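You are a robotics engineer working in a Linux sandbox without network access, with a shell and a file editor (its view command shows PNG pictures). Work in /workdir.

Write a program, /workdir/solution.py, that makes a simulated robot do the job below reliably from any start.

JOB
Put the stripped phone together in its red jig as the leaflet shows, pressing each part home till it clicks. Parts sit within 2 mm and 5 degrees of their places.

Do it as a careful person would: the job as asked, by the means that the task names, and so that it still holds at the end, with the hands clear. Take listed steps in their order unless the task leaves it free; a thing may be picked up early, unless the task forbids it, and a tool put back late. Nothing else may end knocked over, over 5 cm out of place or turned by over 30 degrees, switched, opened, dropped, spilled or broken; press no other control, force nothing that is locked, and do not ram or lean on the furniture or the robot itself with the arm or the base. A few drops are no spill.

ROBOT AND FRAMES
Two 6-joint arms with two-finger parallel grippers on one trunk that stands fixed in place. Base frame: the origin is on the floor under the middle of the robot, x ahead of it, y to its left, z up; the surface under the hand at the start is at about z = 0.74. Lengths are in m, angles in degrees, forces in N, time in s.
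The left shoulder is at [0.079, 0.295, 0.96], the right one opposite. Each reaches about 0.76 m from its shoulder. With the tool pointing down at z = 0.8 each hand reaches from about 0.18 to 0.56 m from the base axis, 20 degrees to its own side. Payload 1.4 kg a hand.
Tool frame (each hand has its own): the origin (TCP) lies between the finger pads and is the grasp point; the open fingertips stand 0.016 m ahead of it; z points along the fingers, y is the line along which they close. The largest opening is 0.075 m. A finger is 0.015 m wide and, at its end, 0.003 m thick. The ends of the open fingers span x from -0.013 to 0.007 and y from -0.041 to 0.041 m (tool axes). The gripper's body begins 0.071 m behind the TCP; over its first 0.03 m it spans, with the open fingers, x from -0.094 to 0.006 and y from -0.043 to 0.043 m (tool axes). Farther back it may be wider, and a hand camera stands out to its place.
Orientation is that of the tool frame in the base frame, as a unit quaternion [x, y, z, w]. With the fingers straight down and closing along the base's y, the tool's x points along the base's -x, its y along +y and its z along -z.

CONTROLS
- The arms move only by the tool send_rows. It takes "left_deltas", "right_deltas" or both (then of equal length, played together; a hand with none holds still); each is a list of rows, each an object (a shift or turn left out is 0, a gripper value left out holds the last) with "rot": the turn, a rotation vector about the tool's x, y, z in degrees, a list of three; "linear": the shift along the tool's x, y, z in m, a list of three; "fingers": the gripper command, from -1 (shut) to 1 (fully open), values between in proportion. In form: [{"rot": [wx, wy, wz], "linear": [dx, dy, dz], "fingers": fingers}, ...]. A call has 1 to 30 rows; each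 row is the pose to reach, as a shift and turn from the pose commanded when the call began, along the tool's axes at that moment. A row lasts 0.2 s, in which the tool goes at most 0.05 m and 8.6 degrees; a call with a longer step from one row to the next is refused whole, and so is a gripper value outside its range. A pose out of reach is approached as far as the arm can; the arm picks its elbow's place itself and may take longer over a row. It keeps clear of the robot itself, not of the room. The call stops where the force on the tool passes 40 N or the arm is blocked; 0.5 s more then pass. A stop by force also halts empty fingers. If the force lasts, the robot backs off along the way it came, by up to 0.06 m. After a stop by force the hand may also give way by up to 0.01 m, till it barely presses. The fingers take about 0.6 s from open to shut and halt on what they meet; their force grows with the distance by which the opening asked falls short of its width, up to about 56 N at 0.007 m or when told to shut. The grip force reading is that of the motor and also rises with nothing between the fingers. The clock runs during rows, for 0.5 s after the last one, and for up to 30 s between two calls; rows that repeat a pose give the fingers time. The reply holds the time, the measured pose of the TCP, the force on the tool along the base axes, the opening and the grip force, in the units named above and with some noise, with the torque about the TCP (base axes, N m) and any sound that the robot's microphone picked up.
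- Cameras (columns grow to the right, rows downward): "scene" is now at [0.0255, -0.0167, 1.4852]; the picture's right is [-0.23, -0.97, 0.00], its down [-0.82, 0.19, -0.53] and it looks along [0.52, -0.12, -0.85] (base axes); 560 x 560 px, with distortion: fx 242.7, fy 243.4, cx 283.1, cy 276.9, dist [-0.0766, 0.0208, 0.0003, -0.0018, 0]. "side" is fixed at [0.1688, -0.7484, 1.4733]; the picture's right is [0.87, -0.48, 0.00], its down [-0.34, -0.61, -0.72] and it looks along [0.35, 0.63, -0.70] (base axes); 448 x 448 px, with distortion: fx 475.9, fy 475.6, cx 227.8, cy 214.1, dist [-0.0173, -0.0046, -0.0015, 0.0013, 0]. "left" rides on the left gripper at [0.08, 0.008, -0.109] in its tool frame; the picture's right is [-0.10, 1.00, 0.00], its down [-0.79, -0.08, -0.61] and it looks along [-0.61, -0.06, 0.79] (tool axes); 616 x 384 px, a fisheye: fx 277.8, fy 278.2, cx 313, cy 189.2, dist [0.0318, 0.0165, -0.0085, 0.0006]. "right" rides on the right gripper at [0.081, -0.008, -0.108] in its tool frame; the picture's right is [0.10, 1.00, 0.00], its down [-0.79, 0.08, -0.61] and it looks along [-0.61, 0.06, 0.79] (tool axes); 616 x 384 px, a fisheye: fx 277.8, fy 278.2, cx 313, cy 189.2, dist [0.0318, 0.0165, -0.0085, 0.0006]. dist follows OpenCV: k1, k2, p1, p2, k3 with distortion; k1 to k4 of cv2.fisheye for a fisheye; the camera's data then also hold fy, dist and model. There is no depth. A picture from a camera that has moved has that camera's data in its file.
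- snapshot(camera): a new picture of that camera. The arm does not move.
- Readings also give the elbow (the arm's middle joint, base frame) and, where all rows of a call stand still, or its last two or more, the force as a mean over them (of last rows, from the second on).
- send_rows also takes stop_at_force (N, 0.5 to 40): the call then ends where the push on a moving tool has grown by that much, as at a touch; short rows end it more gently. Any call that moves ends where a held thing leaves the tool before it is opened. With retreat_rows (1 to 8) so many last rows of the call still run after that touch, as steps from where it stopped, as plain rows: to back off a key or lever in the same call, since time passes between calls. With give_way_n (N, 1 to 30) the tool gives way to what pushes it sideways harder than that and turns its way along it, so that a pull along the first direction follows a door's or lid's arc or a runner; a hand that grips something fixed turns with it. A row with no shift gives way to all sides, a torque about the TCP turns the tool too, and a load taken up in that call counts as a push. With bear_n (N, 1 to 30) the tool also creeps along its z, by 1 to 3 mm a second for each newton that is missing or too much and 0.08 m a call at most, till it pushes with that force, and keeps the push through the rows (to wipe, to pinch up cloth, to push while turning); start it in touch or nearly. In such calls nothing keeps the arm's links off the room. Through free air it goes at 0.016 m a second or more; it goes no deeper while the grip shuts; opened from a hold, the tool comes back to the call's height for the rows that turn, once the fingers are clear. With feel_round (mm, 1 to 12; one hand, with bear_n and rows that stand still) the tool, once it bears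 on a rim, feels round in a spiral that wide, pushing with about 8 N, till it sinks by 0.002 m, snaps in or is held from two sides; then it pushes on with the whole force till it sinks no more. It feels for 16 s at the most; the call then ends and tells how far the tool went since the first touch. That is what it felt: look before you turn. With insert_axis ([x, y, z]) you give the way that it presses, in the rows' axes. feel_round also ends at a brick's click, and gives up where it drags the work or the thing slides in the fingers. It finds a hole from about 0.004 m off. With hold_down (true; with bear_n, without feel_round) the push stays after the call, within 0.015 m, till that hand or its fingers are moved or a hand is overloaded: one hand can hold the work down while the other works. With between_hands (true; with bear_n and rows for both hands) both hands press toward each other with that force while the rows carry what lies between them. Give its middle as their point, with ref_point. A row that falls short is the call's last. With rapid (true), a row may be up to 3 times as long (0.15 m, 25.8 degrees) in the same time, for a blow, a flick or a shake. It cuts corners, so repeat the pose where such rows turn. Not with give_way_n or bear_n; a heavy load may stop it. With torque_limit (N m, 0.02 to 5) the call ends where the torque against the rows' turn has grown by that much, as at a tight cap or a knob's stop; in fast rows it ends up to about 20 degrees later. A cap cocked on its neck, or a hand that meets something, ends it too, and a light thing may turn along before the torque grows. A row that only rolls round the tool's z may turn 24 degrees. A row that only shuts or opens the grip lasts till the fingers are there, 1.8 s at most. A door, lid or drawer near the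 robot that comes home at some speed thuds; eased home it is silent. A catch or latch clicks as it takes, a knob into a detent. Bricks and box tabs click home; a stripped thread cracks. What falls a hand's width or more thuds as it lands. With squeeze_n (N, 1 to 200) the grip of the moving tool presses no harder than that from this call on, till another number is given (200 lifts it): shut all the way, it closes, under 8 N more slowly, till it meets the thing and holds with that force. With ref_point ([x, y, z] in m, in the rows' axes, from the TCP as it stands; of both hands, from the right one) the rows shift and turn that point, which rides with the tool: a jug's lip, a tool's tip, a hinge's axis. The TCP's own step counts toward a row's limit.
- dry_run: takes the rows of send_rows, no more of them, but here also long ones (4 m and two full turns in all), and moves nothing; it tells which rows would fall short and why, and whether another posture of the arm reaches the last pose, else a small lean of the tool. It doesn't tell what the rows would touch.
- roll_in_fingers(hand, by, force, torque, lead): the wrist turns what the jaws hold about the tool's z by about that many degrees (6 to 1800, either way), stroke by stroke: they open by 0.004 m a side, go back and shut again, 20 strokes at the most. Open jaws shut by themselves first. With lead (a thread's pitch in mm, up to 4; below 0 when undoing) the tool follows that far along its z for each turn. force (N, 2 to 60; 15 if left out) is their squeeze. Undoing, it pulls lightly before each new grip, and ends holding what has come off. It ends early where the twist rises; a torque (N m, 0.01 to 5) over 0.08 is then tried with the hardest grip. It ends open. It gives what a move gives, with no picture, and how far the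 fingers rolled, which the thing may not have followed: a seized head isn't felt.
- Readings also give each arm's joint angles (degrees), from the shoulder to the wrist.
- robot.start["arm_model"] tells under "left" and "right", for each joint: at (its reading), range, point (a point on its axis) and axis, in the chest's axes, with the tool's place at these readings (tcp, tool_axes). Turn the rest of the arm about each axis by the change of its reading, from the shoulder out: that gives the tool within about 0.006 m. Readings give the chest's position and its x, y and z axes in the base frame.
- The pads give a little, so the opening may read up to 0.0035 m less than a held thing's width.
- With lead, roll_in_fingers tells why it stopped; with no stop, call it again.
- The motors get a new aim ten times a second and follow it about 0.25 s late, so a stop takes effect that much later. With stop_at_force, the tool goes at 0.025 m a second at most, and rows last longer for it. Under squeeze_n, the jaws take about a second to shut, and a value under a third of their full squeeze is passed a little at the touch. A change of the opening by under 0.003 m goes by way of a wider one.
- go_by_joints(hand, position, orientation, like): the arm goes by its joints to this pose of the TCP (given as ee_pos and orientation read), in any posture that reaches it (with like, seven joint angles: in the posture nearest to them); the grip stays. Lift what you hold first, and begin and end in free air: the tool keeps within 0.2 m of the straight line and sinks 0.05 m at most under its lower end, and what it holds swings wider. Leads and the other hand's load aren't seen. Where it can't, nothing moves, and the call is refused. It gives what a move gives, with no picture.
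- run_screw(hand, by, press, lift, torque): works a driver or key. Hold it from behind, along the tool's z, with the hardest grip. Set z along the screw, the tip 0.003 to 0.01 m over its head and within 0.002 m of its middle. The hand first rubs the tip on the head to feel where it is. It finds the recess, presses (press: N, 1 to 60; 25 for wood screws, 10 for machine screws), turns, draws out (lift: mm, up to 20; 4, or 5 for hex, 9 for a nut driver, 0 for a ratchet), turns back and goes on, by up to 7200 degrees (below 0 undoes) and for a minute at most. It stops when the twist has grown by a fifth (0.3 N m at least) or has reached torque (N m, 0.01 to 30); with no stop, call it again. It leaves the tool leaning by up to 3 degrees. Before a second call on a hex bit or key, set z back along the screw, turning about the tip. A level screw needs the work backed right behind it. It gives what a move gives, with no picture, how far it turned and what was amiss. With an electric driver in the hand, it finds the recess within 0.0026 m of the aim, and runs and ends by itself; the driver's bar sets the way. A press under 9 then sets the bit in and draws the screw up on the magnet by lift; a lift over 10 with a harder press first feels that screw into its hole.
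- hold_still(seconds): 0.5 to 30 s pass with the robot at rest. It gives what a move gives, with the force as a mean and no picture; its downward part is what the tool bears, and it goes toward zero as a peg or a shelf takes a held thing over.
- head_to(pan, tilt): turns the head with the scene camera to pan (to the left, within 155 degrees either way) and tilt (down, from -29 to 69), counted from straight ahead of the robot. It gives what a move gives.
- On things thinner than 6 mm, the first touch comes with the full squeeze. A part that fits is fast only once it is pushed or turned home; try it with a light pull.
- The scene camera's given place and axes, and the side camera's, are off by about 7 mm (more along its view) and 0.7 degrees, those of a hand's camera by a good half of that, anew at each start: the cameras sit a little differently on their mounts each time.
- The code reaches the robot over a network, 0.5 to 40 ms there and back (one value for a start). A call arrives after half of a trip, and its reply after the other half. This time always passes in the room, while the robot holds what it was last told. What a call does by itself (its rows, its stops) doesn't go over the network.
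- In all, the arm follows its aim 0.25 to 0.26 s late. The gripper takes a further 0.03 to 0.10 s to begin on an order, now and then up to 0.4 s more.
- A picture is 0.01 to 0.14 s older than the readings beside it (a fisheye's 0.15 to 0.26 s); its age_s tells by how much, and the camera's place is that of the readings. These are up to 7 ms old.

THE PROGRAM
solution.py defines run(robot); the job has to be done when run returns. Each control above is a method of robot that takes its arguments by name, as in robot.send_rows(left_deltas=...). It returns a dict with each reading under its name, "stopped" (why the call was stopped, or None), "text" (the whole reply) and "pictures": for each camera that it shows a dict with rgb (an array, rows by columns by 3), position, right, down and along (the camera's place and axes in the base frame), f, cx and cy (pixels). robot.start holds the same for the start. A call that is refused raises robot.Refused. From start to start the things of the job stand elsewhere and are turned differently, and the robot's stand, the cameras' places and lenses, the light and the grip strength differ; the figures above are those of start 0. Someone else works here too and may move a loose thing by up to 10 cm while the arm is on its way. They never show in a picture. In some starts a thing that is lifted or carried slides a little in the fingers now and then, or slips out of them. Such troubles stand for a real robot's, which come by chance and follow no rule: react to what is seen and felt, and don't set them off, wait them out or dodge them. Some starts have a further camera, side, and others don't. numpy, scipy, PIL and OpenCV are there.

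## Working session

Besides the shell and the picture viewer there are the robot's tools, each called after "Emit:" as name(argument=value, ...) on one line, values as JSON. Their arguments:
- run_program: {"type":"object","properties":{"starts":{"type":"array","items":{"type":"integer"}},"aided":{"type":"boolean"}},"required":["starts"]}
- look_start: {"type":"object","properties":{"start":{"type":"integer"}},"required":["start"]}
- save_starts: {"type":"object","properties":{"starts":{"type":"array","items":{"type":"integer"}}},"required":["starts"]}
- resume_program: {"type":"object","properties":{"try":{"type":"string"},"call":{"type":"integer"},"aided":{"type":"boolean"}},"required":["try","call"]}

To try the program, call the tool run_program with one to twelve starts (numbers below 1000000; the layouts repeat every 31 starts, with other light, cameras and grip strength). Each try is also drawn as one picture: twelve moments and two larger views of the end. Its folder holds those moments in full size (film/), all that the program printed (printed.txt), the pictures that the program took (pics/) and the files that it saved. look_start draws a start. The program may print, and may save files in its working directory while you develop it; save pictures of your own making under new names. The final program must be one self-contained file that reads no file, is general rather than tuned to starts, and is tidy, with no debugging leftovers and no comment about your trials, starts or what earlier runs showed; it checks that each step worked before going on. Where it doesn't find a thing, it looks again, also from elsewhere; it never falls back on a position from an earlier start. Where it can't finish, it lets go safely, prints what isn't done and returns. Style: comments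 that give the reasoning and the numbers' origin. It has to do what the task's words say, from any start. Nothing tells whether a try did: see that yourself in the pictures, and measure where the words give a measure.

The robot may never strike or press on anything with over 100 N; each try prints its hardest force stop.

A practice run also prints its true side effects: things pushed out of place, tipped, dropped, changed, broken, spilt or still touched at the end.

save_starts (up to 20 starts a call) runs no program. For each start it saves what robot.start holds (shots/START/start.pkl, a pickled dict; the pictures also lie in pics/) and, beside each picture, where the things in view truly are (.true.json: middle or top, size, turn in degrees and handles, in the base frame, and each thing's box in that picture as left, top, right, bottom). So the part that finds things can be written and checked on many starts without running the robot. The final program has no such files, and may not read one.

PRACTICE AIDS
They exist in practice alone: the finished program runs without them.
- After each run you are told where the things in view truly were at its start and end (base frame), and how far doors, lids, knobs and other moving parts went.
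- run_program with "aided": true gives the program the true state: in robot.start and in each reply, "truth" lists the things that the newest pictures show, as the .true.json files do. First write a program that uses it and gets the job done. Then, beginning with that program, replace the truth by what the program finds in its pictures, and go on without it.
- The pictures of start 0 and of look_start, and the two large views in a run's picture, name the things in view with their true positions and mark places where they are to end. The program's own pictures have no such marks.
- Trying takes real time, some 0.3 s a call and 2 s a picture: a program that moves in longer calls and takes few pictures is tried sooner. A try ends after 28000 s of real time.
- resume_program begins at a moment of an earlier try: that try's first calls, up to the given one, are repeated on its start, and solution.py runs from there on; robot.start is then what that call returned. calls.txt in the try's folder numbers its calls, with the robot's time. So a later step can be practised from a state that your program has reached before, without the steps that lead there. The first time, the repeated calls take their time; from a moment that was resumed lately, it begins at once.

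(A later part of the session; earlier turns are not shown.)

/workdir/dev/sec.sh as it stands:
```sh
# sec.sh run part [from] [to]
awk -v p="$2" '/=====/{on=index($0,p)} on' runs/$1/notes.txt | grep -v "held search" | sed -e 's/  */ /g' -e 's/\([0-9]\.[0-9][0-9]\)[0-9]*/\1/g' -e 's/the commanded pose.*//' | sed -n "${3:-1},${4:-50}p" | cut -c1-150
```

```bash
cd /workdir; sh dev/sec.sh 025_start14 shield 1 34; echo; sh dev/sec.sh 025_start25 shield 1 48
```

```text
 ===== ['copper shield'] 129 403.2 3
 stage copper shield [588.33 7.32 753. ] -76.05 None
 relay left 1 Grip(90, 36, 0)
 look 134 left ['small rest', 'jig'] innov [-2.1 -2.7 -2.19]
 locate copper shield 0.82 [-0. -2.5 -0. ]
 fit [-0.03 -1.99 0.33] 13.0 tilt [0. 0.35] TRUTH abs [576. 25.] yaw -74.0 tilt 0 z [13. 15.]
 pick miss [ 1. 0.92 1.48 0.13 -0.03 0.06] [-1.5 2. 0.5]
 pick miss [ 4.58 2.52 2.41 -0.19 0.16 0.28] [-3.5 0.8 0.7]
 pick miss [3.29 0.7 3.31 0.12 0.09 0.07] [-1.9 1.2 2. ]
 pick miss [ 5.66 3.19 1.51 -0.35 0.51 0.24] [-5. 2.9 0.1]
 pick miss [2.72 1.01 2.4 0. 0.18 0.1 ] [-1.3 -0.1 -0.2]
 pick miss [ 0.65 -0.02 1.66 0.19 -0.24 -0.22] [ 1.4 -1.2 -0.5]
 pick miss [-1.24 -1.01 -1.49 0.43 -0.56 -0.32] [-0.2 0.9 1.2]
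 pick miss [-0.11 -1.06 -1.15 0.34 -0.47 -0.17] [-0.6 0.1 -0.1]
 closed 14.5 4.2 [ 1.12 -0.95 -1.02 0.55 -0.3 -0.21]
 >> Setback: the fingers missed the copper shield.
 stage copper shield [590.78 0.5 753. ] -76.26 None
 relay left 1 None
 relay right 1 Grip(90, 36, 0)
 look 148 right ['small rest', 'jig'] innov [0.59 1.19 0.79]
 locate copper shield 0.02 [13.3 42.43 16.66]
 overview small rest [515.37 71.97] -73.85 0.68
 turns small rest [0.57 0.26 0.34 0.28] [23.06 -0. -2. ]
 look 155 left ['small rest'] innov [-0.09 0.35 0.02]
 look 157 left ['small rest'] innov [ 0.44 -0.21 0.23]
 hunt [607.87 -9.82 744.3 ] -132 0 0.50 TRUTH abs [579. 21.] yaw -139.0 tilt 90 z [ 5. 23.]
 hunt [551.74 -78.45 748. ] -89 0 0.24 TRUTH abs [579. 21.] yaw -139.0 tilt 90 z [ 5. 23.]
 look 159 left ['small rest', 'jig'] innov [ 0.52 -0.27 -0.47]
 hunt [599.14 -76.44 748. ] -95 0 0.46 TRUTH abs [579. 21.] yaw -139.0 tilt 90 z [ 5. 23.]
 hunt [576.63 -75.43 748. ] -90 0 0.51 TRUTH abs [579. 21.] yaw -139.0 tilt 90 z [ 5. 23.]
 look 161 left ['small rest'] innov [-0.05 -0.72 0.09]
 hunt [607.88 -12.32 744.3 ] -137 0 0.58 TRUTH abs [579. 21.] yaw -139.0 tilt 90 z [ 5. 23.]
 hunt [599.92 -75.35 748. ] -89 0 0.48 TRUTH abs [579. 21.] yaw -139.0 tilt 90 z [ 5. 23.]
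 look 163 left ['small rest'] innov [-0.15 -0.29 1.52]

 ===== ['copper shield'] 137 380.2 3
 stage copper shield [597.1 59.33 753. ] -60.23 None
 relay left 1 Grip(0, 32, 0)
 look 141 left ['small rest'] innov [-1.58 0.25 -0.27]
 locate copper shield 0.77 [-2.5 0. 0. ]
 fit [-2.34 0.28 0.48] 13.0 tilt [0. 0.34] TRUTH abs [598. 60.] yaw -60.0 tilt 0 z [13. 15.]
 pick miss [ 0.15 0.2 -0.12 -0.06 0.1 0.12] [ 1.4 -0.1 1.6]
 pick miss [-0.29 -0.22 -0.2 -0.06 0.1 0.12] [ 0.9 -1. -0.1]
 closed 19.0 16.0 [-0.32 -0.63 -0.06 -0.06 0.1 0.12]
 spot [370. -50.] -90.0 78.17 Grip(90, 28, 0)
 DROP copper shield left 3 [0.59, 0.04, 0.82]
 >> Setback: the left arm stopped: FAKE drop.
 look 152 left ['small rest'] innov [ 1.14 -0.85 1.18]
 hunt [580.65 -52.11 740. ] -89 0 0.45 TRUTH abs [600. 60.] yaw -60.0 tilt 0 z [13. 15.]
 hunt [587.66 -51.95 740. ] -96 0 0.43 TRUTH abs [600. 60.] yaw -60.0 tilt 0 z [13. 15.]
 look 154 left ['small rest', 'jig'] innov [ 1.36 0.77 -0.57]
 hunt [532. -52.33 748. ] -89 0 0.48 TRUTH abs [600. 60.] yaw -60.0 tilt 0 z [13. 15.]
 hunt [548.86 -52.57 748. ] -86 0 0.43 TRUTH abs [600. 60.] yaw -60.0 tilt 0 z [13. 15.]
 look 156 left ['small rest'] innov [ 0.88 -0.97 0.87]
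 hunt [613.33 54.92 748.65] -62 30 0.26 TRUTH abs [600. 60.] yaw -60.0 tilt 0 z [13. 15.]
 hunt [839.98 -3.76 740. ] -17 0 0.05 TRUTH abs [600. 60.] yaw -60.0 tilt 0 z [13. 15.]
 look 158 left ['small rest'] innov [-0.04 -0.01 1.2 ]
 hunt [432.75 234.54 740. ] -17 0 0.04 TRUTH abs [600. 60.] yaw -60.0 tilt 0 z [13. 15.]
 hunt [431.5 230.7 740. ] -17 0 0.05 TRUTH abs [600. 60.] yaw -60.0 tilt 0 z [13. 15.]
 look 161 right ['jig', 'small rest', 'large rest'] innov [-0.46 0.42 0.09]
 hunt [ 528.45 -156.91 748. ] 1 0 0.38 TRUTH abs [600. 60.] yaw -60.0 tilt 0 z [13. 15.]
 hunt [ 528.47 -141.86 748. ] -2 0 0.47 TRUTH abs [600. 60.] yaw -60.0 tilt 0 z [13. 15.]
 look 164 left ['small rest'] innov [-0.18 0.08 -0.07]
 hunt [542.07 217.28 740. ] -62 0 0.05 TRUTH abs [600. 60.] yaw -60.0 tilt 0 z [13. 15.]
 hunt [527.6 209.19 740. ] -60 0 0.05 TRUTH abs [600. 60.] yaw -60.0 tilt 0 z [13. 15.]
 look 167 right ['small rest', 'jig'] innov [-0.92 1.02 0.67]
 hunt [ 529.23 -168.12 748. ] -1 0 0.44 TRUTH abs [600. 60.] yaw -60.0 tilt 0 z [13. 15.]
 hunt [ 529.05 -137.42 748. ] 1 0 0.46 TRUTH abs [600. 60.] yaw -60.0 tilt 0 z [13. 15.]
 stage copper shield [532. -52.33 748. ] -88.51 Grip(90, 28, 0)
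 look 169 right ['jig'] innov [ 1.3 -2.26 -1.05]
 locate copper shield 0.5 [ 8. -4. 0.]
 fit [ 7.69 -5.22 0.13] 8.0 tilt [0. 0.01] TRUTH abs [600. 60.] yaw -60.0 tilt 0 z [13. 15.]
 pick miss [-0.19 0.49 0.35 0.41 -0.04 0.1 ] [ 0.3 -0.2 4.5]
 pick miss [-0.19 0.49 0.35 0.41 -0.04 0.1 ] [ 0.3 -0.2 4.5]
 closed 12.5 0.4 [-0.43 2.36 0.71 0.58 -0.27 0.3 ]
 >> Setback: the fingers missed the copper shield.
 stage copper shield [526.98 -60.15 748. ] -88.38 Grip(90, 28, 0)
 look 175 right ['jig'] innov [-0.23 -0.13 -0.19]
 locate copper shield 0.47 [1. 1. 0.]
 fit [ 0.57 -1.58 -1.29] 8.0 tilt [0. 0.02] TRUTH abs [600. 60.] yaw -60.0 tilt 0 z [13. 15.]
 pick miss [ 2.41 -0.17 0.25 0.48 0.21 -0.21] [-0.4 -0.3 3.3]
 pick miss [ 0.77 0.53 0.13 0.18 -0.15 -0.01] [0.3 0.2 5.7]
 pick miss [ 0.77 0.53 0.13 0.18 -0.15 -0.01] [0.3 0.2 5.7]
```

```bash
cd /workdir; s(){ echo "--- $1 $2"; sh dev/sec.sh 025_$1 "$2" 1 400 | sed -n '/DROP/,$p' | grep -v "^ look" | head -$3 | sed 's/TRUTH.*yaw/T/' | cut -c1-130; }; s start12 flex 14; s start14 frame 30; s start19 panel 16; s start2 panel 22; s start4 panel 20
```

```text
--- start12 flex
 DROP flex strip right 10 [0.48, -0.17, 0.81]
 >> Setback: the right arm stopped: FAKE drop.
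 hunt [ 481.42 -268.28 748.32] -100 12 0.71 T -101.0 tilt 10 z [ 0. 17.]
 stage flex strip [ 481.42 -268.28 748.32] -100.05 False
 relay right 1 Grip(180, 0, 0)
 locate flex strip 0.71 [ 1.84 1.02 -0. ]
 fit [ 0.84 -0.16 1.36] 5.0 tilt [11.89 14.63] T -101.0 tilt 10 z [ 0. 17.]
 stage flex strip [ 481. -269.79 744.99] -99.45 False
 relay right 1 Grip(0, -8, 10)
 locate flex strip 0.73 [-1.09 -1.2 -0.77]
 fit [-0.5 -0.28 -0.38] 8.2 tilt [11.89 10.74] T -101.0 tilt 10 z [ 0. 17.]
 stage flex strip [ 481.62 -269.08 748.18] -99.40 False
 relay right 1 Grip(180, 0, 0)
 locate flex strip 0.76 [ 1.01 -0. 0.05]
--- start14 frame
 DROP inner frame right 7 [0.40, -0.13, 0.81]
 >> Setback: the right arm stopped: FAKE drop.
 hunt [ 374.26 -166.63 740. ] -6 0 0.85 T -5.0 tilt 0 z [0. 6.]
 stage inner frame [ 374.26 -166.63 740. ] -5.91 Grip(0, -24, -10)
 locate inner frame 0.8 [-1.79 1.79 -2.05]
 fit [-2.5 1.52 -1.76] 0.0 tilt [0. 0.2] T -5.0 tilt 0 z [0. 6.]
 pick miss [-1.66 -0.19 -1.14 0.06 -0.15 -0.08] [ 0.4 -0.9 4.8]
 pick miss [-0.59 -0.41 -0.64 0.38 0.07 0.1 ] [-2.3 -1.4 4.7]
 pick miss [-0.59 -0.41 -0.64 0.38 0.07 0.1 ] [-2.3 -1.4 4.7]
 closed 61.3 19.2 [-0.95 -0.27 -0.8 0.38 0.04 0.1 ]
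 in hand [-5.34 0.49 -1.87 0.06 2.95 0.94] [0.09 0.03 0.1 0.15 0.14 0.04] 61.3
 miss [-4.45 -1.26 4.86 -0.35 2.81 0.82] [-5. -0.9 1.2] TRUTH [ 2. -2. 0.] tilt 0 z [17. 24.]
 miss [-0.18 0.35 7.46 0.02 0.27 0.12] [-1.4 -0.4 0.9] 
 in hand [-1.33 -0.56 1.87 -0.08 -1.8 -0.41] [0.07 0.03 0.1 0.14 0.15 0.04] 61.3
 miss [ 3.83 -0.94 11.13 -0.16 -4.38 -1.17] [0.4 0.7 0.9] TRUTH [ 6. -1. -1.] tilt 3 z [17. 29.]
 miss [ 0.62 0.07 9.05 0.31 -0.08 0.28] [-0.9 -0.2 0.5] 
 miss [ 0.15 -0.95 6.17 -0.32 0.16 0.03] [-2.2 -0.3 0.7] 
 miss [-0.3 -0.16 6.02 -0.04 0.02 -0.22] [-2.6 0.4 0.7] 
 in hand [ 0.27 -0.2 0.55 0.33 -0.37 0.02] [0.01 0.02 0.06 0.11 0.08 0.02] 61.3
 miss [1.79 0.77 4.57 0.46 1.58 0.06] [-4.3 0.1 0.2] TRUTH [2. 1. 0.] tilt 2 z [12. 23.]
 miss [-0.8 0.28 7.15 0.01 0.07 -0.1 ] [-1.9 0.1 0.3] 
 miss [ 0.58 -0.97 6.36 -0.13 -0.12 0.02] [-3.5 0.4 0.9] 
 miss [-0.46 0.4 6.06 -0.02 -0.03 0.15] [-4.2 -1.8 1.6] 
 in hand [ 0.25 -0.22 0.54 0.26 -0.25 -0.01] [0.02 0.02 0.06 0.12 0.09 0.03] 61.3
 miss [0.85 0.97 6.01 0. 0.05 0.04] [-0.1 -0.5 0.4] TRUTH [1. 1. 0.] tilt 1 z [15. 23.]
 miss [ 0.35 -0.96 6.08 -0.2 -0.21 0.18] [-3.5 -0.7 0.1] 
 miss [ 0.13 1.84 9.68 0.4 -0.19 -0.15] [ 0.2 -0.4 0.4] 
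 miss [ 0.25 1.19 8.93 0.31 0.04 -0.12] [-0.3 -0.3 1.1] 
 miss [0.69 0.29 7.59 0.03 0.21 0.21] [-1.3 -0.7 0.6] 
 miss [0.34 0.35 8.8 0.17 0.06 0. ] [0.7 0.8 0.6] 
--- start19 panel
 DROP back panel right 13 [0.48, -0.10, 0.80]
 >> Setback: the right arm stopped: FAKE drop.
 hunt [ 391.34 -168.01 740. ] 90 0 0.73 TRUTH [ 4. 16. 2.] tilt 0 z [17. 19.]
 stage back panel [ 391.34 -168.01 740. ] 90.35 None
 relay right 1 None
 relay left 1 None
 relay right 1 None
 relay left 1 None
 relay right 2.5 None
 relay left 2.5 None
 relay right 2.5 None
 relay left 2.5 None
 relay right 5 None
 relay left 5 None
 relay right 5 None
 relay left 5 None
--- start2 panel
 DROP back panel right 13 [0.54, -0.19, 0.83]
 >> Setback: the right arm stopped: FAKE drop.
 hunt [ 426.99 -269.7 742.33] -90 2 0.62 TRUTH [68. 53. -3.] tilt 19 z [ 0. 22.]
 stage back panel [ 426.99 -269.7 742.33] -90.46 False
 relay right 1 Grip(0, 16, 30)
 locate back panel 0.63 [-18.85 3.69 -2.05]
 fit [-16.52 4.24 -1.94] 0.0 tilt [0. 0.03] TRUTH [68. 53. -3.] tilt 19 z [ 0. 22.]
 stage back panel [ 431.37 -253.29 740. ] -92.41 None
 relay right 1 None
 relay left 1 None
 relay right 1 None
 relay left 1 None
 relay right 2.5 None
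 relay left 2.5 None
 relay right 2.5 None
 relay left 2.5 None
 relay right 5 None
 relay left 5 None
 relay right 5 None
 relay left 5 None
 relay right 30 Grip(0, 0, 0)
 locate back panel 0.57 [-21.51 0. 0. ]
--- start4 panel
 DROP back panel right 6 [0.51, -0.25, 0.81]
 >> Setback: the right arm stopped: FAKE drop.
 hunt [ 396.71 -170.38 740. ] 90 0 0.62 T -86.0 tilt 17 z [ 0. 23.]
 stage back panel [ 396.71 -170.38 740. ] 89.84 None
 relay right 1 None
 relay left 1 None
 relay right 1 None
 relay left 1 None
 relay right 2.5 None
 relay left 2.5 None
 relay right 2.5 None
 relay left 2.5 None
 relay right 5 None
 relay left 5 None
 relay right 5 None
 relay left 5 None
 relay right 30 Grip(0, 0, 0)
 locate back panel 0.51 [-7.17 1.79 2.05]
 fit [-6.81 1.38 3.56] 0.0 tilt [0. 0.04] T -86.0 tilt 17 z [ 0. 23.]
 pick miss [-1.53 -4.27 -6.76 1.1 0.39 -0.03] [-1.8 0.1 8.5]
```

```bash
cd /workdir; ls; wc -l src/*.py; cat src/a_geo.py src/b_view.py src/c_fingers.py
```

```text
dev
ds
ds2
pics
runs
shots
solution.py
src
start0
tr.py
   92 src/a_geo.py
  243 src/b_view.py
   52 src/c_fingers.py
  105 src/d_things.py
   79 src/e_plate.py
  154 src/f_arm.py
  232 src/g_hand.py
  658 src/h_job.py
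 1615 total
import re
from itertools import product

import cv2
import numpy as np
from scipy.ndimage import gaussian_filter1d
from scipy.optimize import linprog
from scipy.spatial.transform import Rotation
from scipy.special import ndtr

# ---------------------------------------------------------------- geometry

TABLE = 740.0                       # height of the bench, from the task sheet
DOWN = np.diag([-1.0, 1.0, -1.0])   # tool axes with the fingers straight down
DEG = np.pi / 180
norm = np.linalg.norm


def turn(axis, angle):
    """Rotation about base axis 0, 1 or 2."""
    c, s = np.cos(angle * DEG), np.sin(angle * DEG)
    i, j = (axis + 1) % 3, (axis + 2) % 3
    R = np.eye(3)
    R[i, i], R[i, j], R[j, i], R[j, j] = c, -s, s, c
    return R


def pose(R=None, p=(0, 0, 0)):
    T = np.eye(4)
    if R is not None:
        T[:3, :3] = R
    T[:3, 3] = p
    return T


def flat(x, y, z, yaw=0.0):
    """Pose of something that lies level."""
    return pose(turn(2, yaw), (x, y, z))


def inv(T):
    return pose(T[:3, :3].T, -T[:3, :3].T @ T[:3, 3])


def carry(T, points):
    return np.asarray(points, float) @ T[:3, :3].T + T[:3, 3]


def step(x):
    """Pose from a shift and a rotation vector."""
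    return pose(Rotation.from_rotvec(np.asarray(x[3:], float) * DEG).as_matrix(), x[:3])


def unstep(T):
    return np.r_[T[:3, 3], Rotation.from_matrix(T[:3, :3]).as_rotvec() / DEG]


def shifted(T, x=0.0, y=0.0, z=0.0):
    return pose(p=(x, y, z)) @ T


def yaw_of(T):
    return np.arctan2(T[1, 0], T[0, 0]) / DEG


def wrap(angle, period=360.0):
    return (angle + period / 2) % period - period / 2


def slopes(f, x, h=1e-3):
    """Jacobian of f at x by forward differences."""
    f0 = f(x)
    return np.stack([(f(x + h * e) - f0) / h for e in np.eye(len(x))], -1)


def outline(a, b, r=0.0, x=0.0, y=0.0):
    """Corners of an a by b rectangle round (x, y), rounded with radius r."""
    n = 5 if r else 1
    t = (np.arange(4)[:, None] + (np.arange(n) + 0.5) / n).ravel() * np.pi / 2
    d = np.c_[np.cos(t), np.sin(t)]
    return np.sign(d) * (a / 2 - r, b / 2 - r) + 1.008 * r * d + (x, y)


def grid(size, pitch):
    """Points all over a rectangle round the origin."""
    return np.array(list(product(*[np.linspace(-a / 2, a / 2, int(a / pitch) + 2) for a in size])))


def at_height(xy, *heights):
    return np.vstack([np.c_[xy, np.full(len(xy), float(z))] for z in heights])


# ---------------------------------------------------------------- pictures

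class View:
    """One picture and its lens."""
    ray_tables = {}

    def __init__(self, picture):
        self.rgb = cv2.GaussianBlur(picture["rgb"].astype(np.float32), (0, 0), 0.5)
        self.focal = np.array([picture["f"], picture.get("fy", picture["f"])])
        self.centre = np.array([picture["cx"], picture["cy"]])
        self.dist = list(picture.get("dist", [0.0] * 5))
        self.fisheye = picture.get("model") == "fisheye"
        u, _, v = np.linalg.svd(np.c_[picture["right"], picture["down"], picture["along"]])
        self.told = pose(u @ v, 1000 * np.array(picture["position"]))
        self.grey = np.full(3, 140.0)
        self.free = np.ones(self.rgb.shape[:2], np.float32)
        if self.fisheye:
            # The lens goes dark beyond about 65 degrees from its axis.
            self.free[self.rays()[..., 2] < np.cos(63 * DEG)] = 0

    def project(self, P):
        k = self.dist
        if self.fisheye:
            r = np.hypot(P[..., 0], P[..., 1]) + 1e-9
            t = np.minimum(np.arctan2(r, P[..., 2]), 1.5)
            xy = P[..., :2] * (t * np.polyval(k[::-1] + [1], t * t) / r)[..., None]
        else:
            a, b = (P[..., i] / np.maximum(P[..., 2], 1.0) for i in (0, 1))
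            r2 = np.minimum(a * a + b * b, 4.0)
            s = 1 + r2 * (k[0] + r2 * (k[1] + r2 * k[4]))
            xy = np.stack([a * s + 2 * k[2] * a * b + k[3] * (r2 + 2 * a * a),
                           b * s + 2 * k[3] * a * b + k[2] * (r2 + 2 * b * b)], -1)
        return xy * self.focal + self.centre

    def rays(self):
        """Unit ray of each pixel of a fisheye."""
        key = (*self.focal, *self.centre, *self.dist)
        if key not in View.ray_tables:
            h, w = self.rgb.shape[:2]
            xy = (np.dstack(np.meshgrid(np.arange(w), np.arange(h))) - self.centre) / self.focal
            t = d = norm(xy, axis=-1) + 1e-9
            for _ in range(10):
                t = d / np.polyval(self.dist[::-1] + [1], t * t)
            View.ray_tables[key] = np.dstack([xy * (np.sin(t) / d)[..., None], np.cos(t)])
        return View.ray_tables[key]

    def sample(self, uv):
        """Colours at a two-dimensional array of pixels, and which of them are in sight."""
        u, v = uv[..., 0].astype(np.float32), uv[..., 1].astype(np.float32)
        return (cv2.remap(self.rgb, u, v, cv2.INTER_LINEAR),
                cv2.remap(self.free, u, v, cv2.INTER_LINEAR) > 0.99)

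    def from_above(self, T, half, pitch):
        """The plane z = 0 of frame T (in the camera's frame) as a map with rows along y."""
        n = 2 * int(half / pitch) + 1
        x, y = np.meshgrid(*[(np.arange(2 * n) - n + 0.5) * pitch / 2] * 2)
        colour, free = self.sample(self.project(carry(T, np.dstack([x, y, 0 * x]))))
        return (cv2.resize(colour, (n, n), interpolation=cv2.INTER_AREA),
                free.reshape(n, 2, n, 2).all((1, 3)))

    def hide(self, points, margin):
        """Leave out what a convex body (camera's frame) covers."""
        cover = np.zeros(self.free.shape, np.uint8)
        ring = np.round(16 * self.project(along_edges(silhouette(points), 8))).astype(np.int32)
        cv2.fillPoly(cover, [ring], 1, shift=4)
        cv2.polylines(cover, [ring], True, 1, 2 * margin, shift=4)
        self.free = self.free * (1 - cover)


def silhouette(points):
    """The corners, in order, on the outline of a convex body as seen from the origin."""
    mid = points.mean(0) / norm(points.mean(0))
    across = np.cross(mid, np.eye(3)[np.argmin(abs(mid))])
    plane = points @ np.c_[across, np.cross(mid, across)] / np.maximum(points @ mid, 1.0)[:, None]
    return points[cv2.convexHull(plane.astype(np.float32), returnPoints=False)[:, 0]]


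def along_edges(corners, n):
    t = np.arange(n)[None, :, None] / n
    return (corners[:, None] * (1 - t) + np.roll(corners, -1, 0)[:, None] * t).reshape(-1, 3)


def outside_by(rays, points):
    """Angle by which each ray misses a convex body; the nearest edge's normal and distance."""
    a = silhouette(points)
    edge = np.roll(a, -1, 0) - a
    n = np.cross(a, edge)
    size = norm(n, axis=1) + 1e-12
    n /= (size * -np.sign(np.sum(n @ a.mean(0))))[:, None]
    miss = rays @ n.T
    k = miss.argmax(-1)
    depth = size[k] / (norm(np.cross(rays, edge[k]), axis=-1) + 1e-9)
    return np.take_along_axis(miss, k[..., None], -1)[..., 0], n[k], depth


class Match:
    """Compares a picture with convex faces that are painted one over the other.

    Light, gloss and background are hardly known, so the picture is cut into small tiles, and
    within each tile every face may take nearly whatever colour suits best. What counts then is
    where the blurred borders between the faces lie.
    """
    TILE = 10

    def __init__(self, view, faces, T, blur):
        self.faces, self.blur = faces, blur / view.focal[0]
        rings = [along_edges(silhouette(carry(T, f)), 8 + int(np.ptp(f) / 2)) for f in faces]
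        uv = view.project(np.vstack(rings))
        h, w = view.free.shape
        uv = uv[(uv > 0).all(1) & (uv < (w - 1, h - 1)).all(1)].astype(int)
        uv = uv[view.free[uv[:, 1], uv[:, 0]] > 0]
        corner = np.unique(uv // self.TILE, axis=0) * self.TILE
        # The tiles overlap, so that a border near a tile's rim still has both its sides.
        v, u = np.mgrid[-2:self.TILE + 2, -2:self.TILE + 2].reshape(2, -1)
        u, v = np.clip(corner[:, :1] + u, 0, w - 1), np.clip(corner[:, 1:] + v, 0, h - 1)
        self.rays, self.colour = view.rays()[v, u], view.rgb[v, u].astype(float)
        near = np.min([abs(outside_by(self.rays, carry(T, f))[0]) for f in faces], 0)
        self.use = view.free[v, u] * (near < (2 * blur + 1.5) / view.focal[0])

    def compare(self, T, usual, trust):
        """Residuals, their slopes for a step of T, and each face's area and colour in each tile.

        The background comes first, then the faces. Their usual colours count like so many
        pixels as trust says.
        """
        cover, slope = np.zeros(self.use.shape), np.zeros(self.use.shape + (6,))
        covers, changes = [cover], []
        for face in self.faces[::-1]:
            miss, n, depth = outside_by(self.rays, carry(T, face))
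            own = ndtr(-miss / self.blur)
            rate = np.exp(-0.5 * (miss / self.blur) ** 2) / (2.507 * self.blur * depth)
            lever = (self.rays * depth[..., None] - T[:3, 3]) @ T[:3, :3]
            n = n @ T[:3, :3]
            moved = rate[..., None] * np.concatenate([n, np.cross(lever, n) * DEG], -1)
            slope = np.where((own > cover)[..., None], moved, slope)
            cover = np.maximum(own, cover)
            covers.append(cover)
            changes.append(slope)
        use = self.use[..., None]
        share = np.diff(np.stack(covers + [np.ones_like(cover)], -1), axis=-1)[..., ::-1] * use
        across = share.transpose(0, 2, 1)
        solve = np.linalg.solve(across @ share + np.diag(trust), across)
        rest = self.colour * use - share @ usual
        colours = usual + solve @ rest
        J = np.einsum("tpkd,tkc->tpcd", np.stack(changes[::-1], 2), np.diff(colours, axis=1),
                      optimize=True).reshape(self.use.shape + (18,)) * use
        J = (J - share @ (solve @ J)).reshape(self.use.shape + (3, 6))
        return self.colour * use - share @ colours, J, share.sum(1), colours


def fit_faces(view, faces, paints, T0, spread, blurs=(2.0, 1.3, 0.9)):
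    """Pose of the faces in the camera's frame, near T0 within the given spreads, and its spreads.

    Paints are in per cent of the bench's grey; None stands for a face of unknown colour.
    """
    prior = np.diag(1 / np.square(spread))
    paints = [None] + list(paints)
    trust = np.array([0.02 if paint is None else 1.5 for paint in paints])
    usual = told = np.array([paint or (70, 70, 70) for paint in paints]) * view.grey / 100
    T, H = T0, prior
    for blur in blurs:
        match = Match(view, faces, T, blur)
        for _ in range(5 if match.use.any() else 0):
            r, J, area, colours = match.compare(T, usual, trust)
            usual = (np.einsum("tk,tkc->kc", area, colours) + 10 * told) / (area.sum(0) + 10)[:, None]
            # A tile weighs by how well it fits; its errors go together over some 24 numbers.
            noise = np.sqrt(24 * (np.square(r).sum((1, 2)) / (3 * match.use.sum(1) + 1) + 6))
            J = (J / noise[:, None, None, None]).reshape(-1, 6)
            H = J.T @ J + prior
            x = np.linalg.solve(H, J.T @ (r / noise[:, None, None]).ravel() - prior @ unstep(inv(T0) @ T))
            T = T @ step(x)
            if norm(x[:3]) < 0.03 * blur and norm(x[3:]) < 0.1 * blur:
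                break
    return T, np.sqrt(np.diag(np.linalg.inv(H)))


def vivid(colour):
    """Colours, given as shares of the bench's grey, with their tint stressed and black lifted."""
    mean = colour.mean(-1, keepdims=True)
    return (mean + 2 * (colour - mean) + 0.1).astype(np.float32)


def search(view, thing, T, reach, turns=180.0):
    """Where the thing's top view fits best, within reach (mm, or a pair) and turns (degrees) of T.

    Gives the pose (camera's frame) and a score from 0 to 1 for colours and edges together.
    """
    half = np.max(reach)
    pitch = max(0.5, thing.radius / 40, half / 150) / (1 if turns else 2)
    n = int(thing.radius / pitch) + 3
    top = T @ pose(p=(0, 0, thing.top))
    colour, free = view.from_above(top, half + (n + 1) * pitch, pitch)
    soft = cv2.GaussianBlur(np.log(colour / view.grey + 0.25), (0, 0), 0.8)
    gx, gy = (cv2.Sobel(soft, -1, *d) / 8 for d in ((1, 0), (0, 1)))
    free = cv2.erode(free.astype(np.float32), np.ones((3, 3)))
    # Edge directions with their angle doubled, so that it doesn't matter which side is lighter.
    edge = np.square(gx + 1j * gy).sum(-1) * free / ((gx * gx + gy * gy).sum(-1) + 0.002)
    edge = np.dstack([edge.real, edge.imag])
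    colour = colour / view.grey
    if thing.glossy:
        # Seen from straight above, it mirrors the lamps, which adds white to its paint.
        colour -= np.maximum(colour.min(-1, keepdims=True) - min(thing.pieces[0].paint) / 100, 0)
    colour = vivid(colour) * free[..., None]
    power = np.square(colour).sum(-1)
    paints = vivid(np.array([(0, 0, 0)] + [piece.paint or (0, 0, 0) for piece in thing.pieces]) / 100)
    painted = np.array([False] + [piece.paint is not None for piece in thing.pieces])
    eye = inv(top)[:3, 3]
    blur = max(0.5, 1.1 * norm(eye) / view.focal[0] / pitch)

    def correlate(image, kernel):
        return cv2.matchTemplate(image.astype(np.float32), kernel.astype(np.float32), cv2.TM_CCORR)
    turns, best = min(turns, thing.symmetry / 2), (T, 0.0)
    count = int(np.ceil(turns * DEG * thing.radius / pitch / 1.5))
    for yaw in np.linspace(-turns, turns, 2 * count + 1):
        label, lines = np.zeros((2 * n + 1, 2 * n + 1), np.uint8), np.zeros((2 * n + 1, 2 * n + 1), complex)
        for k, piece in enumerate(thing.pieces):
            ring = piece.outline @ turn(2, yaw)[:2, :2].T - eye[:2] / eye[2] * (piece.high - thing.top)
            ring = ring / pitch + n
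            cv2.fillPoly(label, [np.round(16 * ring).astype(np.int32)], k + 1, shift=4)
            for a, b in zip(ring, np.roll(ring, -1, 0)):
                u, v = np.round(np.linspace(a, b, int(norm(b - a)) + 2)).astype(int).T
                lines[v, u] = -(complex(*(b - a)) / (norm(b - a) + 1e-9)) ** 2
        known = cv2.GaussianBlur(1.0 * painted[label], (0, 0), blur) + 1e-6
        model = cv2.GaussianBlur(paints[label] * painted[label, None], (0, 0), blur) / known[..., None]
        # Small pieces count nearly like large ones; where unknown colours bleed in, little counts.
        weight = known ** 4 * painted[label] / np.sqrt(np.bincount(label.ravel())[label] + 20)
        own = weight * np.square(model).sum(-1)
        both, full = correlate(colour, model * weight[..., None]), correlate(free, own) + 1e-6
        # The hand's shadow takes up to half of the light.
        shade = np.clip(both / full, 0.45, 1.4)
        misfit = (correlate(power, weight) / full - 2 * shade * both / full) / shade ** 2 + 1
        edges = correlate(edge, np.dstack([lines.real, lines.imag]))
        # What is hidden doesn't count, unless it is most of the thing.
        edges = edges / np.maximum(correlate(free, abs(lines)), 0.4 * abs(lines).sum())
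        score = (np.exp(-0.5 * np.maximum(misfit, 0) / 0.35 ** 2) * np.sqrt(np.maximum(edges, 0))
                 * np.minimum(full / (0.5 * own.sum()), 1))
        xy = (np.indices(score.shape)[::-1].reshape(2, -1).T - len(score) // 2) * pitch
        score = score.ravel() * (abs(xy) <= reach).all(1)
        if score.max() > best[1]:
            best = T @ flat(*xy[score.argmax()], 0, yaw), float(score.max())
    return best


# ---------------------------------------------------------------- the gripper in its camera

# Sections of a finger in the tool's frame, measured from its outline in the hand camera:
# (z, x of the camera's side, x of the far side, thickness).
TIP = [(16.0, 6.2, -4.3, 2.7), (-4.0, 6.7, -24.0, 6.0)]
SHANK = [(-4.0, 6.7, -24.0, 6.0), (-40.0, 7.0, -61.0, 20.0), (-58.0, 7.0, -75.0, 23.0)]
TIP_END = np.array([1.0, 0.0, 16.0])


def fingers(sections, opening):
    return [np.array([(x, side * (opening / 2 + 0.28 + t), z)
                      for z, near, far, thick in sections for x in (near, far) for t in (0, thick)])
            for side in (-1, 1)]


def hide_gripper(view, tool, opening):
    for body, margin in ((TIP, 2), (SHANK, 3)):
        for finger in fingers(body, opening):
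            view.hide(carry(tool, finger), margin)
    for width, z in ((opening + 50, -62), (110, -69)):
        view.hide(carry(tool, at_height(outline(101, width, x=-43), z, -90)), 3)


def find_fingertips(view, tool, opening):
    """The tool's frame in the camera's, from the dark open fingertips; None if they don't show."""
    light = np.log(view.rgb.sum(-1) + 30)
    tips = fingers(TIP, opening)
    corners = np.array([(6.2, side * (opening / 2 + 1.5), 16.0) for side in (-1, 1)])
    seen = []
    for tip, corner in zip(tips, corners):
        # The mount's error moves a tip by up to 25 pixels.
        u, v = np.round(view.project(carry(tool, corner))).astype(int)
        shape = 1.0 * (outside_by(view.rays()[v - 8:v + 19, u - 16:u + 17], carry(tool, tip))[0] > 0)
        score = cv2.matchTemplate(light[v - 38:v + 49, u - 46:u + 47], shape.astype(np.float32),
                                  cv2.TM_CCOEFF_NORMED)
        _, best, _, (du, dv) = cv2.minMaxLoc(score)
        if best < 0.7:
            return None
        seen += [u + du - 30, v + dv - 30]

    def where(x):
        return view.project(carry(tool, corners + x)).ravel()
    shift = np.linalg.lstsq(slopes(where, np.zeros(3)), seen - where(np.zeros(3)), rcond=None)[0]
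    tool = tool @ pose(p=shift)
    whole = view.free.copy()
    for finger in fingers([(z + 3, near, far, thick + 12) for z, near, far, thick in SHANK], opening - 12):
        view.hide(carry(tool, finger), 1)
    tool, spread = fit_faces(view, tips, [None, None], tool, [5, 5, 5, 0.3, 0.1, 0.3])
    view.free = whole
    return tool if spread[:3].max() < 0.5 else None
```

```bash
cd /workdir; cat src/d_things.py src/e_plate.py
```

```text
# ---------------------------------------------------------------- the things

class Piece:
    """A rounded block of a thing, from height low to high; a mere marking if these are equal."""

    def __init__(self, paint, size, low, high, at=(0, 0), r=0.0):
        self.paint, self.size, self.low, self.high = paint, size, low, high
        self.outline = outline(*size, r, *at)


def disc(paint, across, low, high, at=(0, 0)):
    return Piece(paint, (across, across), low, high, at, across / 2)


class Thing:
    """Pieces from the bottom up, round an origin under the middle of the first."""

    def __init__(self, name, pieces, symmetry=360, glossy=False):
        self.name, self.pieces, self.symmetry, self.glossy = name, pieces, symmetry, glossy
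        self.size, self.top = np.array(pieces[0].size, float), pieces[0].high
        self.height = max(piece.high for piece in pieces)
        self.radius = norm(pieces[0].outline, axis=1).max()
        self.faces, self.paints = [], []
        for piece in pieces:
            if piece.low < piece.high:
                self.faces.append(at_height(piece.outline, piece.low, piece.high))
                self.paints.append(None)
            self.faces.append(at_height(piece.outline, piece.high))
            self.paints.append(piece.paint)


class Part(Thing):
    def __init__(self, name, slot, seat, across, pieces, tips=-2.2, push=(0, 0), post=None, apart=0, **looks):
        super().__init__(name, pieces, **looks)
        self.slot, self.seat, self.across = flat(*slot, POSTS), flat(*seat), across
        self.tips, self.push = tips, flat(*push, 0)
        self.post = 0.72 * self.size if post is None else np.array(post)
        self.posts = [self.slot @ flat(x, 0, 0) for x in {-apart / 2, apart / 2}]


class Plate(Thing):
    def __init__(self, name, pieces, foot, tint, edge, fall, lighter):
        super().__init__(name, pieces)
        self.foot, self.fall, self.lighter = foot, fall, lighter
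        self.tint, self.edge = np.array(tint, float), np.array(edge, float)


POSTS, CHASSIS, PROUD = 13.0, 12.0, 2.0
SILVER, BLACK, DARK = (122, 121, 123), (32, 31, 32), (46, 45, 46)
MACRO = Part("macro camera", (62, -62), (-39.9, -17.8, 10), "xy", [
    Piece((115, 90, 38), (8.6, 8.6), 0, 2.8), disc((20, 20, 22), 6.2, 2.8, 3.7),
    disc((24, 34, 75), 3.0, 3.7, 3.7)], symmetry=90)
CAMERA = Part("main camera", (0, -62), (-55.9, -17.8, 10), "y", [
    Piece(SILVER, (11.5, 11.5), 0, 3.4), disc((40, 40, 42), 9.4, 3.4, 4.6), disc((26, 40, 85), 3.8, 4.6, 4.6)],
    symmetry=90)
BOARD = Part("main board", (-62, -8), (-44.8, 7.9, 10), "x", [
    Piece((48, 80, 54), (35.8, 33.8), 0, 1.6), Piece((42, 42, 40), (18.6, 20.7), 2.4, 2.4, (-5.7, 3.8)),
    Piece(SILVER, (8.5, 11.6), 2.3, 2.3, (11.5, 9)), Piece(DARK, (4, 9.2), 2.3, 2.3, (14.4, -11.1))])
SHIELD = Part("copper shield", (62, 56), (-50.6, 11.7, 11.8), "xy", [
    Piece((118, 75, 45), (18, 20), 0, 2.2)], symmetry=180)
SPEAKER = Part("loudspeaker", (-62, 56), (53.9, 16.6, 10), "x", [
    Piece(DARK, (17.6, 16.8), 0, 4), Piece(SILVER, (13, 10), 4, 4), Piece(DARK, (9.6, 6.6), 4, 4)], symmetry=180)
CHARGER = Part("charging board", (62, -8), (53.7, -3.6, 10), "x", [
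    Piece((42, 68, 112), (18, 18.8), 0, 1.6), Piece(DARK, (3.8, 8.9), 2.5, 2.5, (-5.3, 0.4)),
    Piece(SILVER, (6, 7.8), 1.6, 2.9, (5.6, 0))])
MOTOR = Part("vibration motor", (-62, -62), (53.8, -20.3, 10), "x", [
    disc((128, 120, 122), 9.9, 0, 2.7), disc((130, 45, 40), 7.3, 2.7, 2.7)], symmetry=0)
BATTERY = Part("battery", (-52, -92), (8.9, 0, 10), "y", [
    Piece((136, 130, 128), (64.4, 46.6), 0, 4.5, r=1.4), Piece((132, 99, 43), (5.1, 45.4), 4.5, 4.5, (-29.1, 0))],
    tips=1.0, post=(50, 32))
FLEX = Part("flex strip", (54, -92), (9, -3.2, 12.5), "y", [
    Piece((112, 62, 30), (82, 8.1), 2.4, 2.4), Piece((85, 55, 30), (4, 9), 2.4, 2.4, (-38.8, 0)),
    Piece((85, 55, 30), (4, 9), 2.4, 2.4, (38.8, 0))], tips=-0.3, post=(6, 13), apart=78,
    symmetry=180, glossy=True)
COVER = Part("board cover", (0, 54), (-44.8, 0, 10), "y", [
    Piece(BLACK, (37, 54.8), 0, 6, r=2.6), Piece(SILVER, (4.6, 4.6), 6, 6, (-10.9, 20.9)),
    Piece((40, 39, 40), (16.1, 12), 6, 6, (3.1, 7.9)), disc(None, 9.3, 6, 6, (-11.1, -17.9)),
    disc(None, 7, 6, 6, (4.8, -17.7))], tips=2.5, post=(6, 60), apart=19)
FRAME = Part("inner frame", (0, -4), (0, 0, 10), "y", [
    Piece((107, 109, 113), (134.6, 61.4), 0, 6.6, r=7.4), Piece(None, (108.4, 56.7), 6.6, 6.6, (-10.9, 0), 4),
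    Piece((135, 133, 130), (4.7, 4.7), 6.6, 6.6, (54.4, -20))], tips=2.5, push=(53, 0), post=(6, 68), apart=80)
PANEL = Part("back panel", (0, 92), (0, 0, 16.5), "y", [
    Piece((83, 81, 84), (134.6, 61.4), 0, 1.5, r=7.4), disc(None, 8.7, 1.5, 1.5, (-55.5, -17.8)),
    disc(None, 6.7, 1.5, 1.5, (-39.8, -17.9))], tips=-2.5, post=(100, 42))
BEZEL = Part("lens bezel", (0, -8), (-48, -17.8, 17.5), "xy", [
    Piece((122, 124, 128), (30, 14.9), 0, 1.2, r=6.1), disc((17, 17, 21), 7.5, 1.5, 1.5, (-8, 0)),
    disc((17, 17, 21), 7.5, 1.5, 1.5, (8, 0))], symmetry=180)
ORDER = [MACRO, CAMERA, BOARD, SHIELD, SPEAKER, CHARGER, MOTOR, BATTERY, FLEX, COVER, FRAME, PANEL, BEZEL]
LARGE_PARTS = [BATTERY, FLEX, FRAME, PANEL]
HANDLE = Part("battery post", (-52, -92), (0, 0, 0), "xy", [Piece(None, (50, 32), -8.7, 0)], tips=-5.0)


def rest(name, size, parts):
    pieces = [Piece((114, 126, 133), size, 0, 4.3)]
    pieces += [Piece(p.pieces[0].paint, p.size, 4.3, 4.3, p.slot[:2, 3]) for p in parts
               if p.radius > 10 and p is not FRAME]
    return Plate(name, pieces, 4.3, (-1, 0, 1), (-0.5, 0, 1), 0.147, 1.4)


SMALL = rest("small rest", (183.3, 189.3), [p for p in ORDER if p not in LARGE_PARTS])
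LARGE = rest("large rest", (203.4, 261.3), LARGE_PARTS)
JIG = Plate("jig", [Piece((110, 48, 37), (181.4, 105.5), 0, 8), Piece((100, 101, 103), (136, 62), 8, 8, r=7.4),
                    Piece((42, 42, 44), (65.2, 47.4), 8, 8, (8.9, 0))], 0, (1, -1, 0), (1, -1, 0), 0.8, 0.66)


# ---------------------------------------------------------------- plates as landmarks

def find_edges(view, plate, T, reach):
    """Where the plate's rim crosses short lines across it: model points, pixels, their normals."""
    eye = inv(T)[:3, 3]
    points, outward = [], []
    for axis in (0, 1):
        for side in (-1, 1):
            run = np.arange(5, plate.size[1 - axis] - 4, 3.0) - plate.size[1 - axis] / 2
            P = np.zeros((len(run), 3))
            P[:, axis], P[:, 1 - axis] = side * plate.size[axis] / 2, run
            # On the sides that face the camera the colour ends at the plate's foot.
            P[:, 2] = plate.foot if side * eye[axis] > plate.size[axis] / 2 else plate.top
            points.append(P)
            outward.append(np.tile(side * np.eye(3)[axis], (len(run), 1)))
    P, out = np.vstack(points), np.vstack(outward)
    uv = view.project(carry(T, P))
    along = view.project(carry(T, P + np.cross(out, (0, 0, 0.1)))) - uv
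    along /= norm(along, axis=1, keepdims=True) + 1e-9
    n = along[:, ::-1] * (1, -1)
    n *= np.sign(np.sum(n * (view.project(carry(T, P + 0.1 * out)) - uv), 1))[:, None]
    s = np.arange(-reach - 3, reach + 7.1, 0.5)
    line = uv[:, None] + s[:, None] * n[:, None]
    taken = [view.sample(line + k * along[:, None]) for k in (-1, 0, 1)]
    colour, free = np.mean([t[0] for t in taken], 0), np.all([t[1] for t in taken], 0)
    # From 3 pixels inside to 7 outside, past the plate's side, the tint must fall to plain grey.
    light = colour.mean(-1) + 10
    tint = colour @ plate.tint / light
    inner, here, outer = np.s_[:, :-20], np.s_[:, 6:-14], np.s_[:, 20:]
    likely = (free[inner] & free[here] & free[outer]
              & (abs((tint[inner] - tint[outer]) / plate.fall - 1) < 0.55)
              & (abs(np.log(light[inner] / light[outer] / plate.lighter)) < 0.7))
    if likely.any():
        # From the bench to the cream leaflet it falls as much, but doesn't begin as high.
        likely &= abs(tint[inner] - np.median(tint[inner][likely])) < 0.5 * plate.fall
    steep = -gaussian_filter1d(colour @ plate.edge, 1.8, axis=1, order=1)[here]
    peak = np.pad((steep[:, 1:-1] >= steep[:, :-2]) & (steep[:, 1:-1] >= steep[:, 2:]), ((0, 0), (1, 1)))
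    worth = steep * peak * likely / (plate.fall * light[inner])
    k, i = np.clip(worth.argmax(1), 1, steep.shape[1] - 2), np.arange(len(P))
    a, b, c = steep[i, k - 1], steep[i, k], steep[i, k + 1]
    place = s[k + 6] + 0.25 * (a - c) / np.minimum(a - 2 * b + c, -1e-9)
    good = worth[i, k] > 0.04
    return P[good], (uv + place[:, None] * n)[good], n[good], np.sum(free[:, 2 * reach] & free[:, 2 * reach + 20])


def fit_plate(view, plate, T0, prior, start=None):
    """Refines the plate's pose T0 in the camera's frame; prior is the covariance of a step from it.

    Gives the pose and its covariance, or None if the rim isn't where it should be.
    """
    weight = np.linalg.inv(prior)
    x = np.zeros(6) if start is None else unstep(inv(T0) @ start)
    for reach in (16, 10, 6, 3, 2):
        P, uv, n, in_sight = find_edges(view, plate, T0 @ step(x), reach)
        if len(P) < 20:
            return None

        def miss(x):
            return np.sum((view.project(carry(T0 @ step(x), P)) - uv) * n, 1)
        J = slopes(miss, x)
        for scale in (0.5, 0.3, 0.2, 0.15, 0.15):
            r = miss(x)
            # Neighbouring points share their errors, so each counts as uncertain by 0.6 pixels.
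            w = 1 / (1 + (r / (scale * reach)) ** 2) / max(0.6, 0.3 * reach) ** 2
            H = J.T @ (w[:, None] * J) + weight
            x = x - np.linalg.solve(H, J.T @ (w * r) + weight @ x)
    close = np.sum(abs(miss(x)) < 0.8)
    if close < max(20, 0.5 * in_sight):
        return None
    return T0 @ step(x), np.linalg.inv(H), close


def bench_grey(view, plate, T):
    """The colour of the bench round a plate, or None if too little of it shows."""
    ring = np.vstack([along_edges(at_height(outline(*(plate.size + gap)), 0), 40) for gap in (30, 60)])
    colour, free = view.sample(view.project(carry(T, ring))[None])
    return np.median(colour[free], 0) if free.sum() > 40 else None
```

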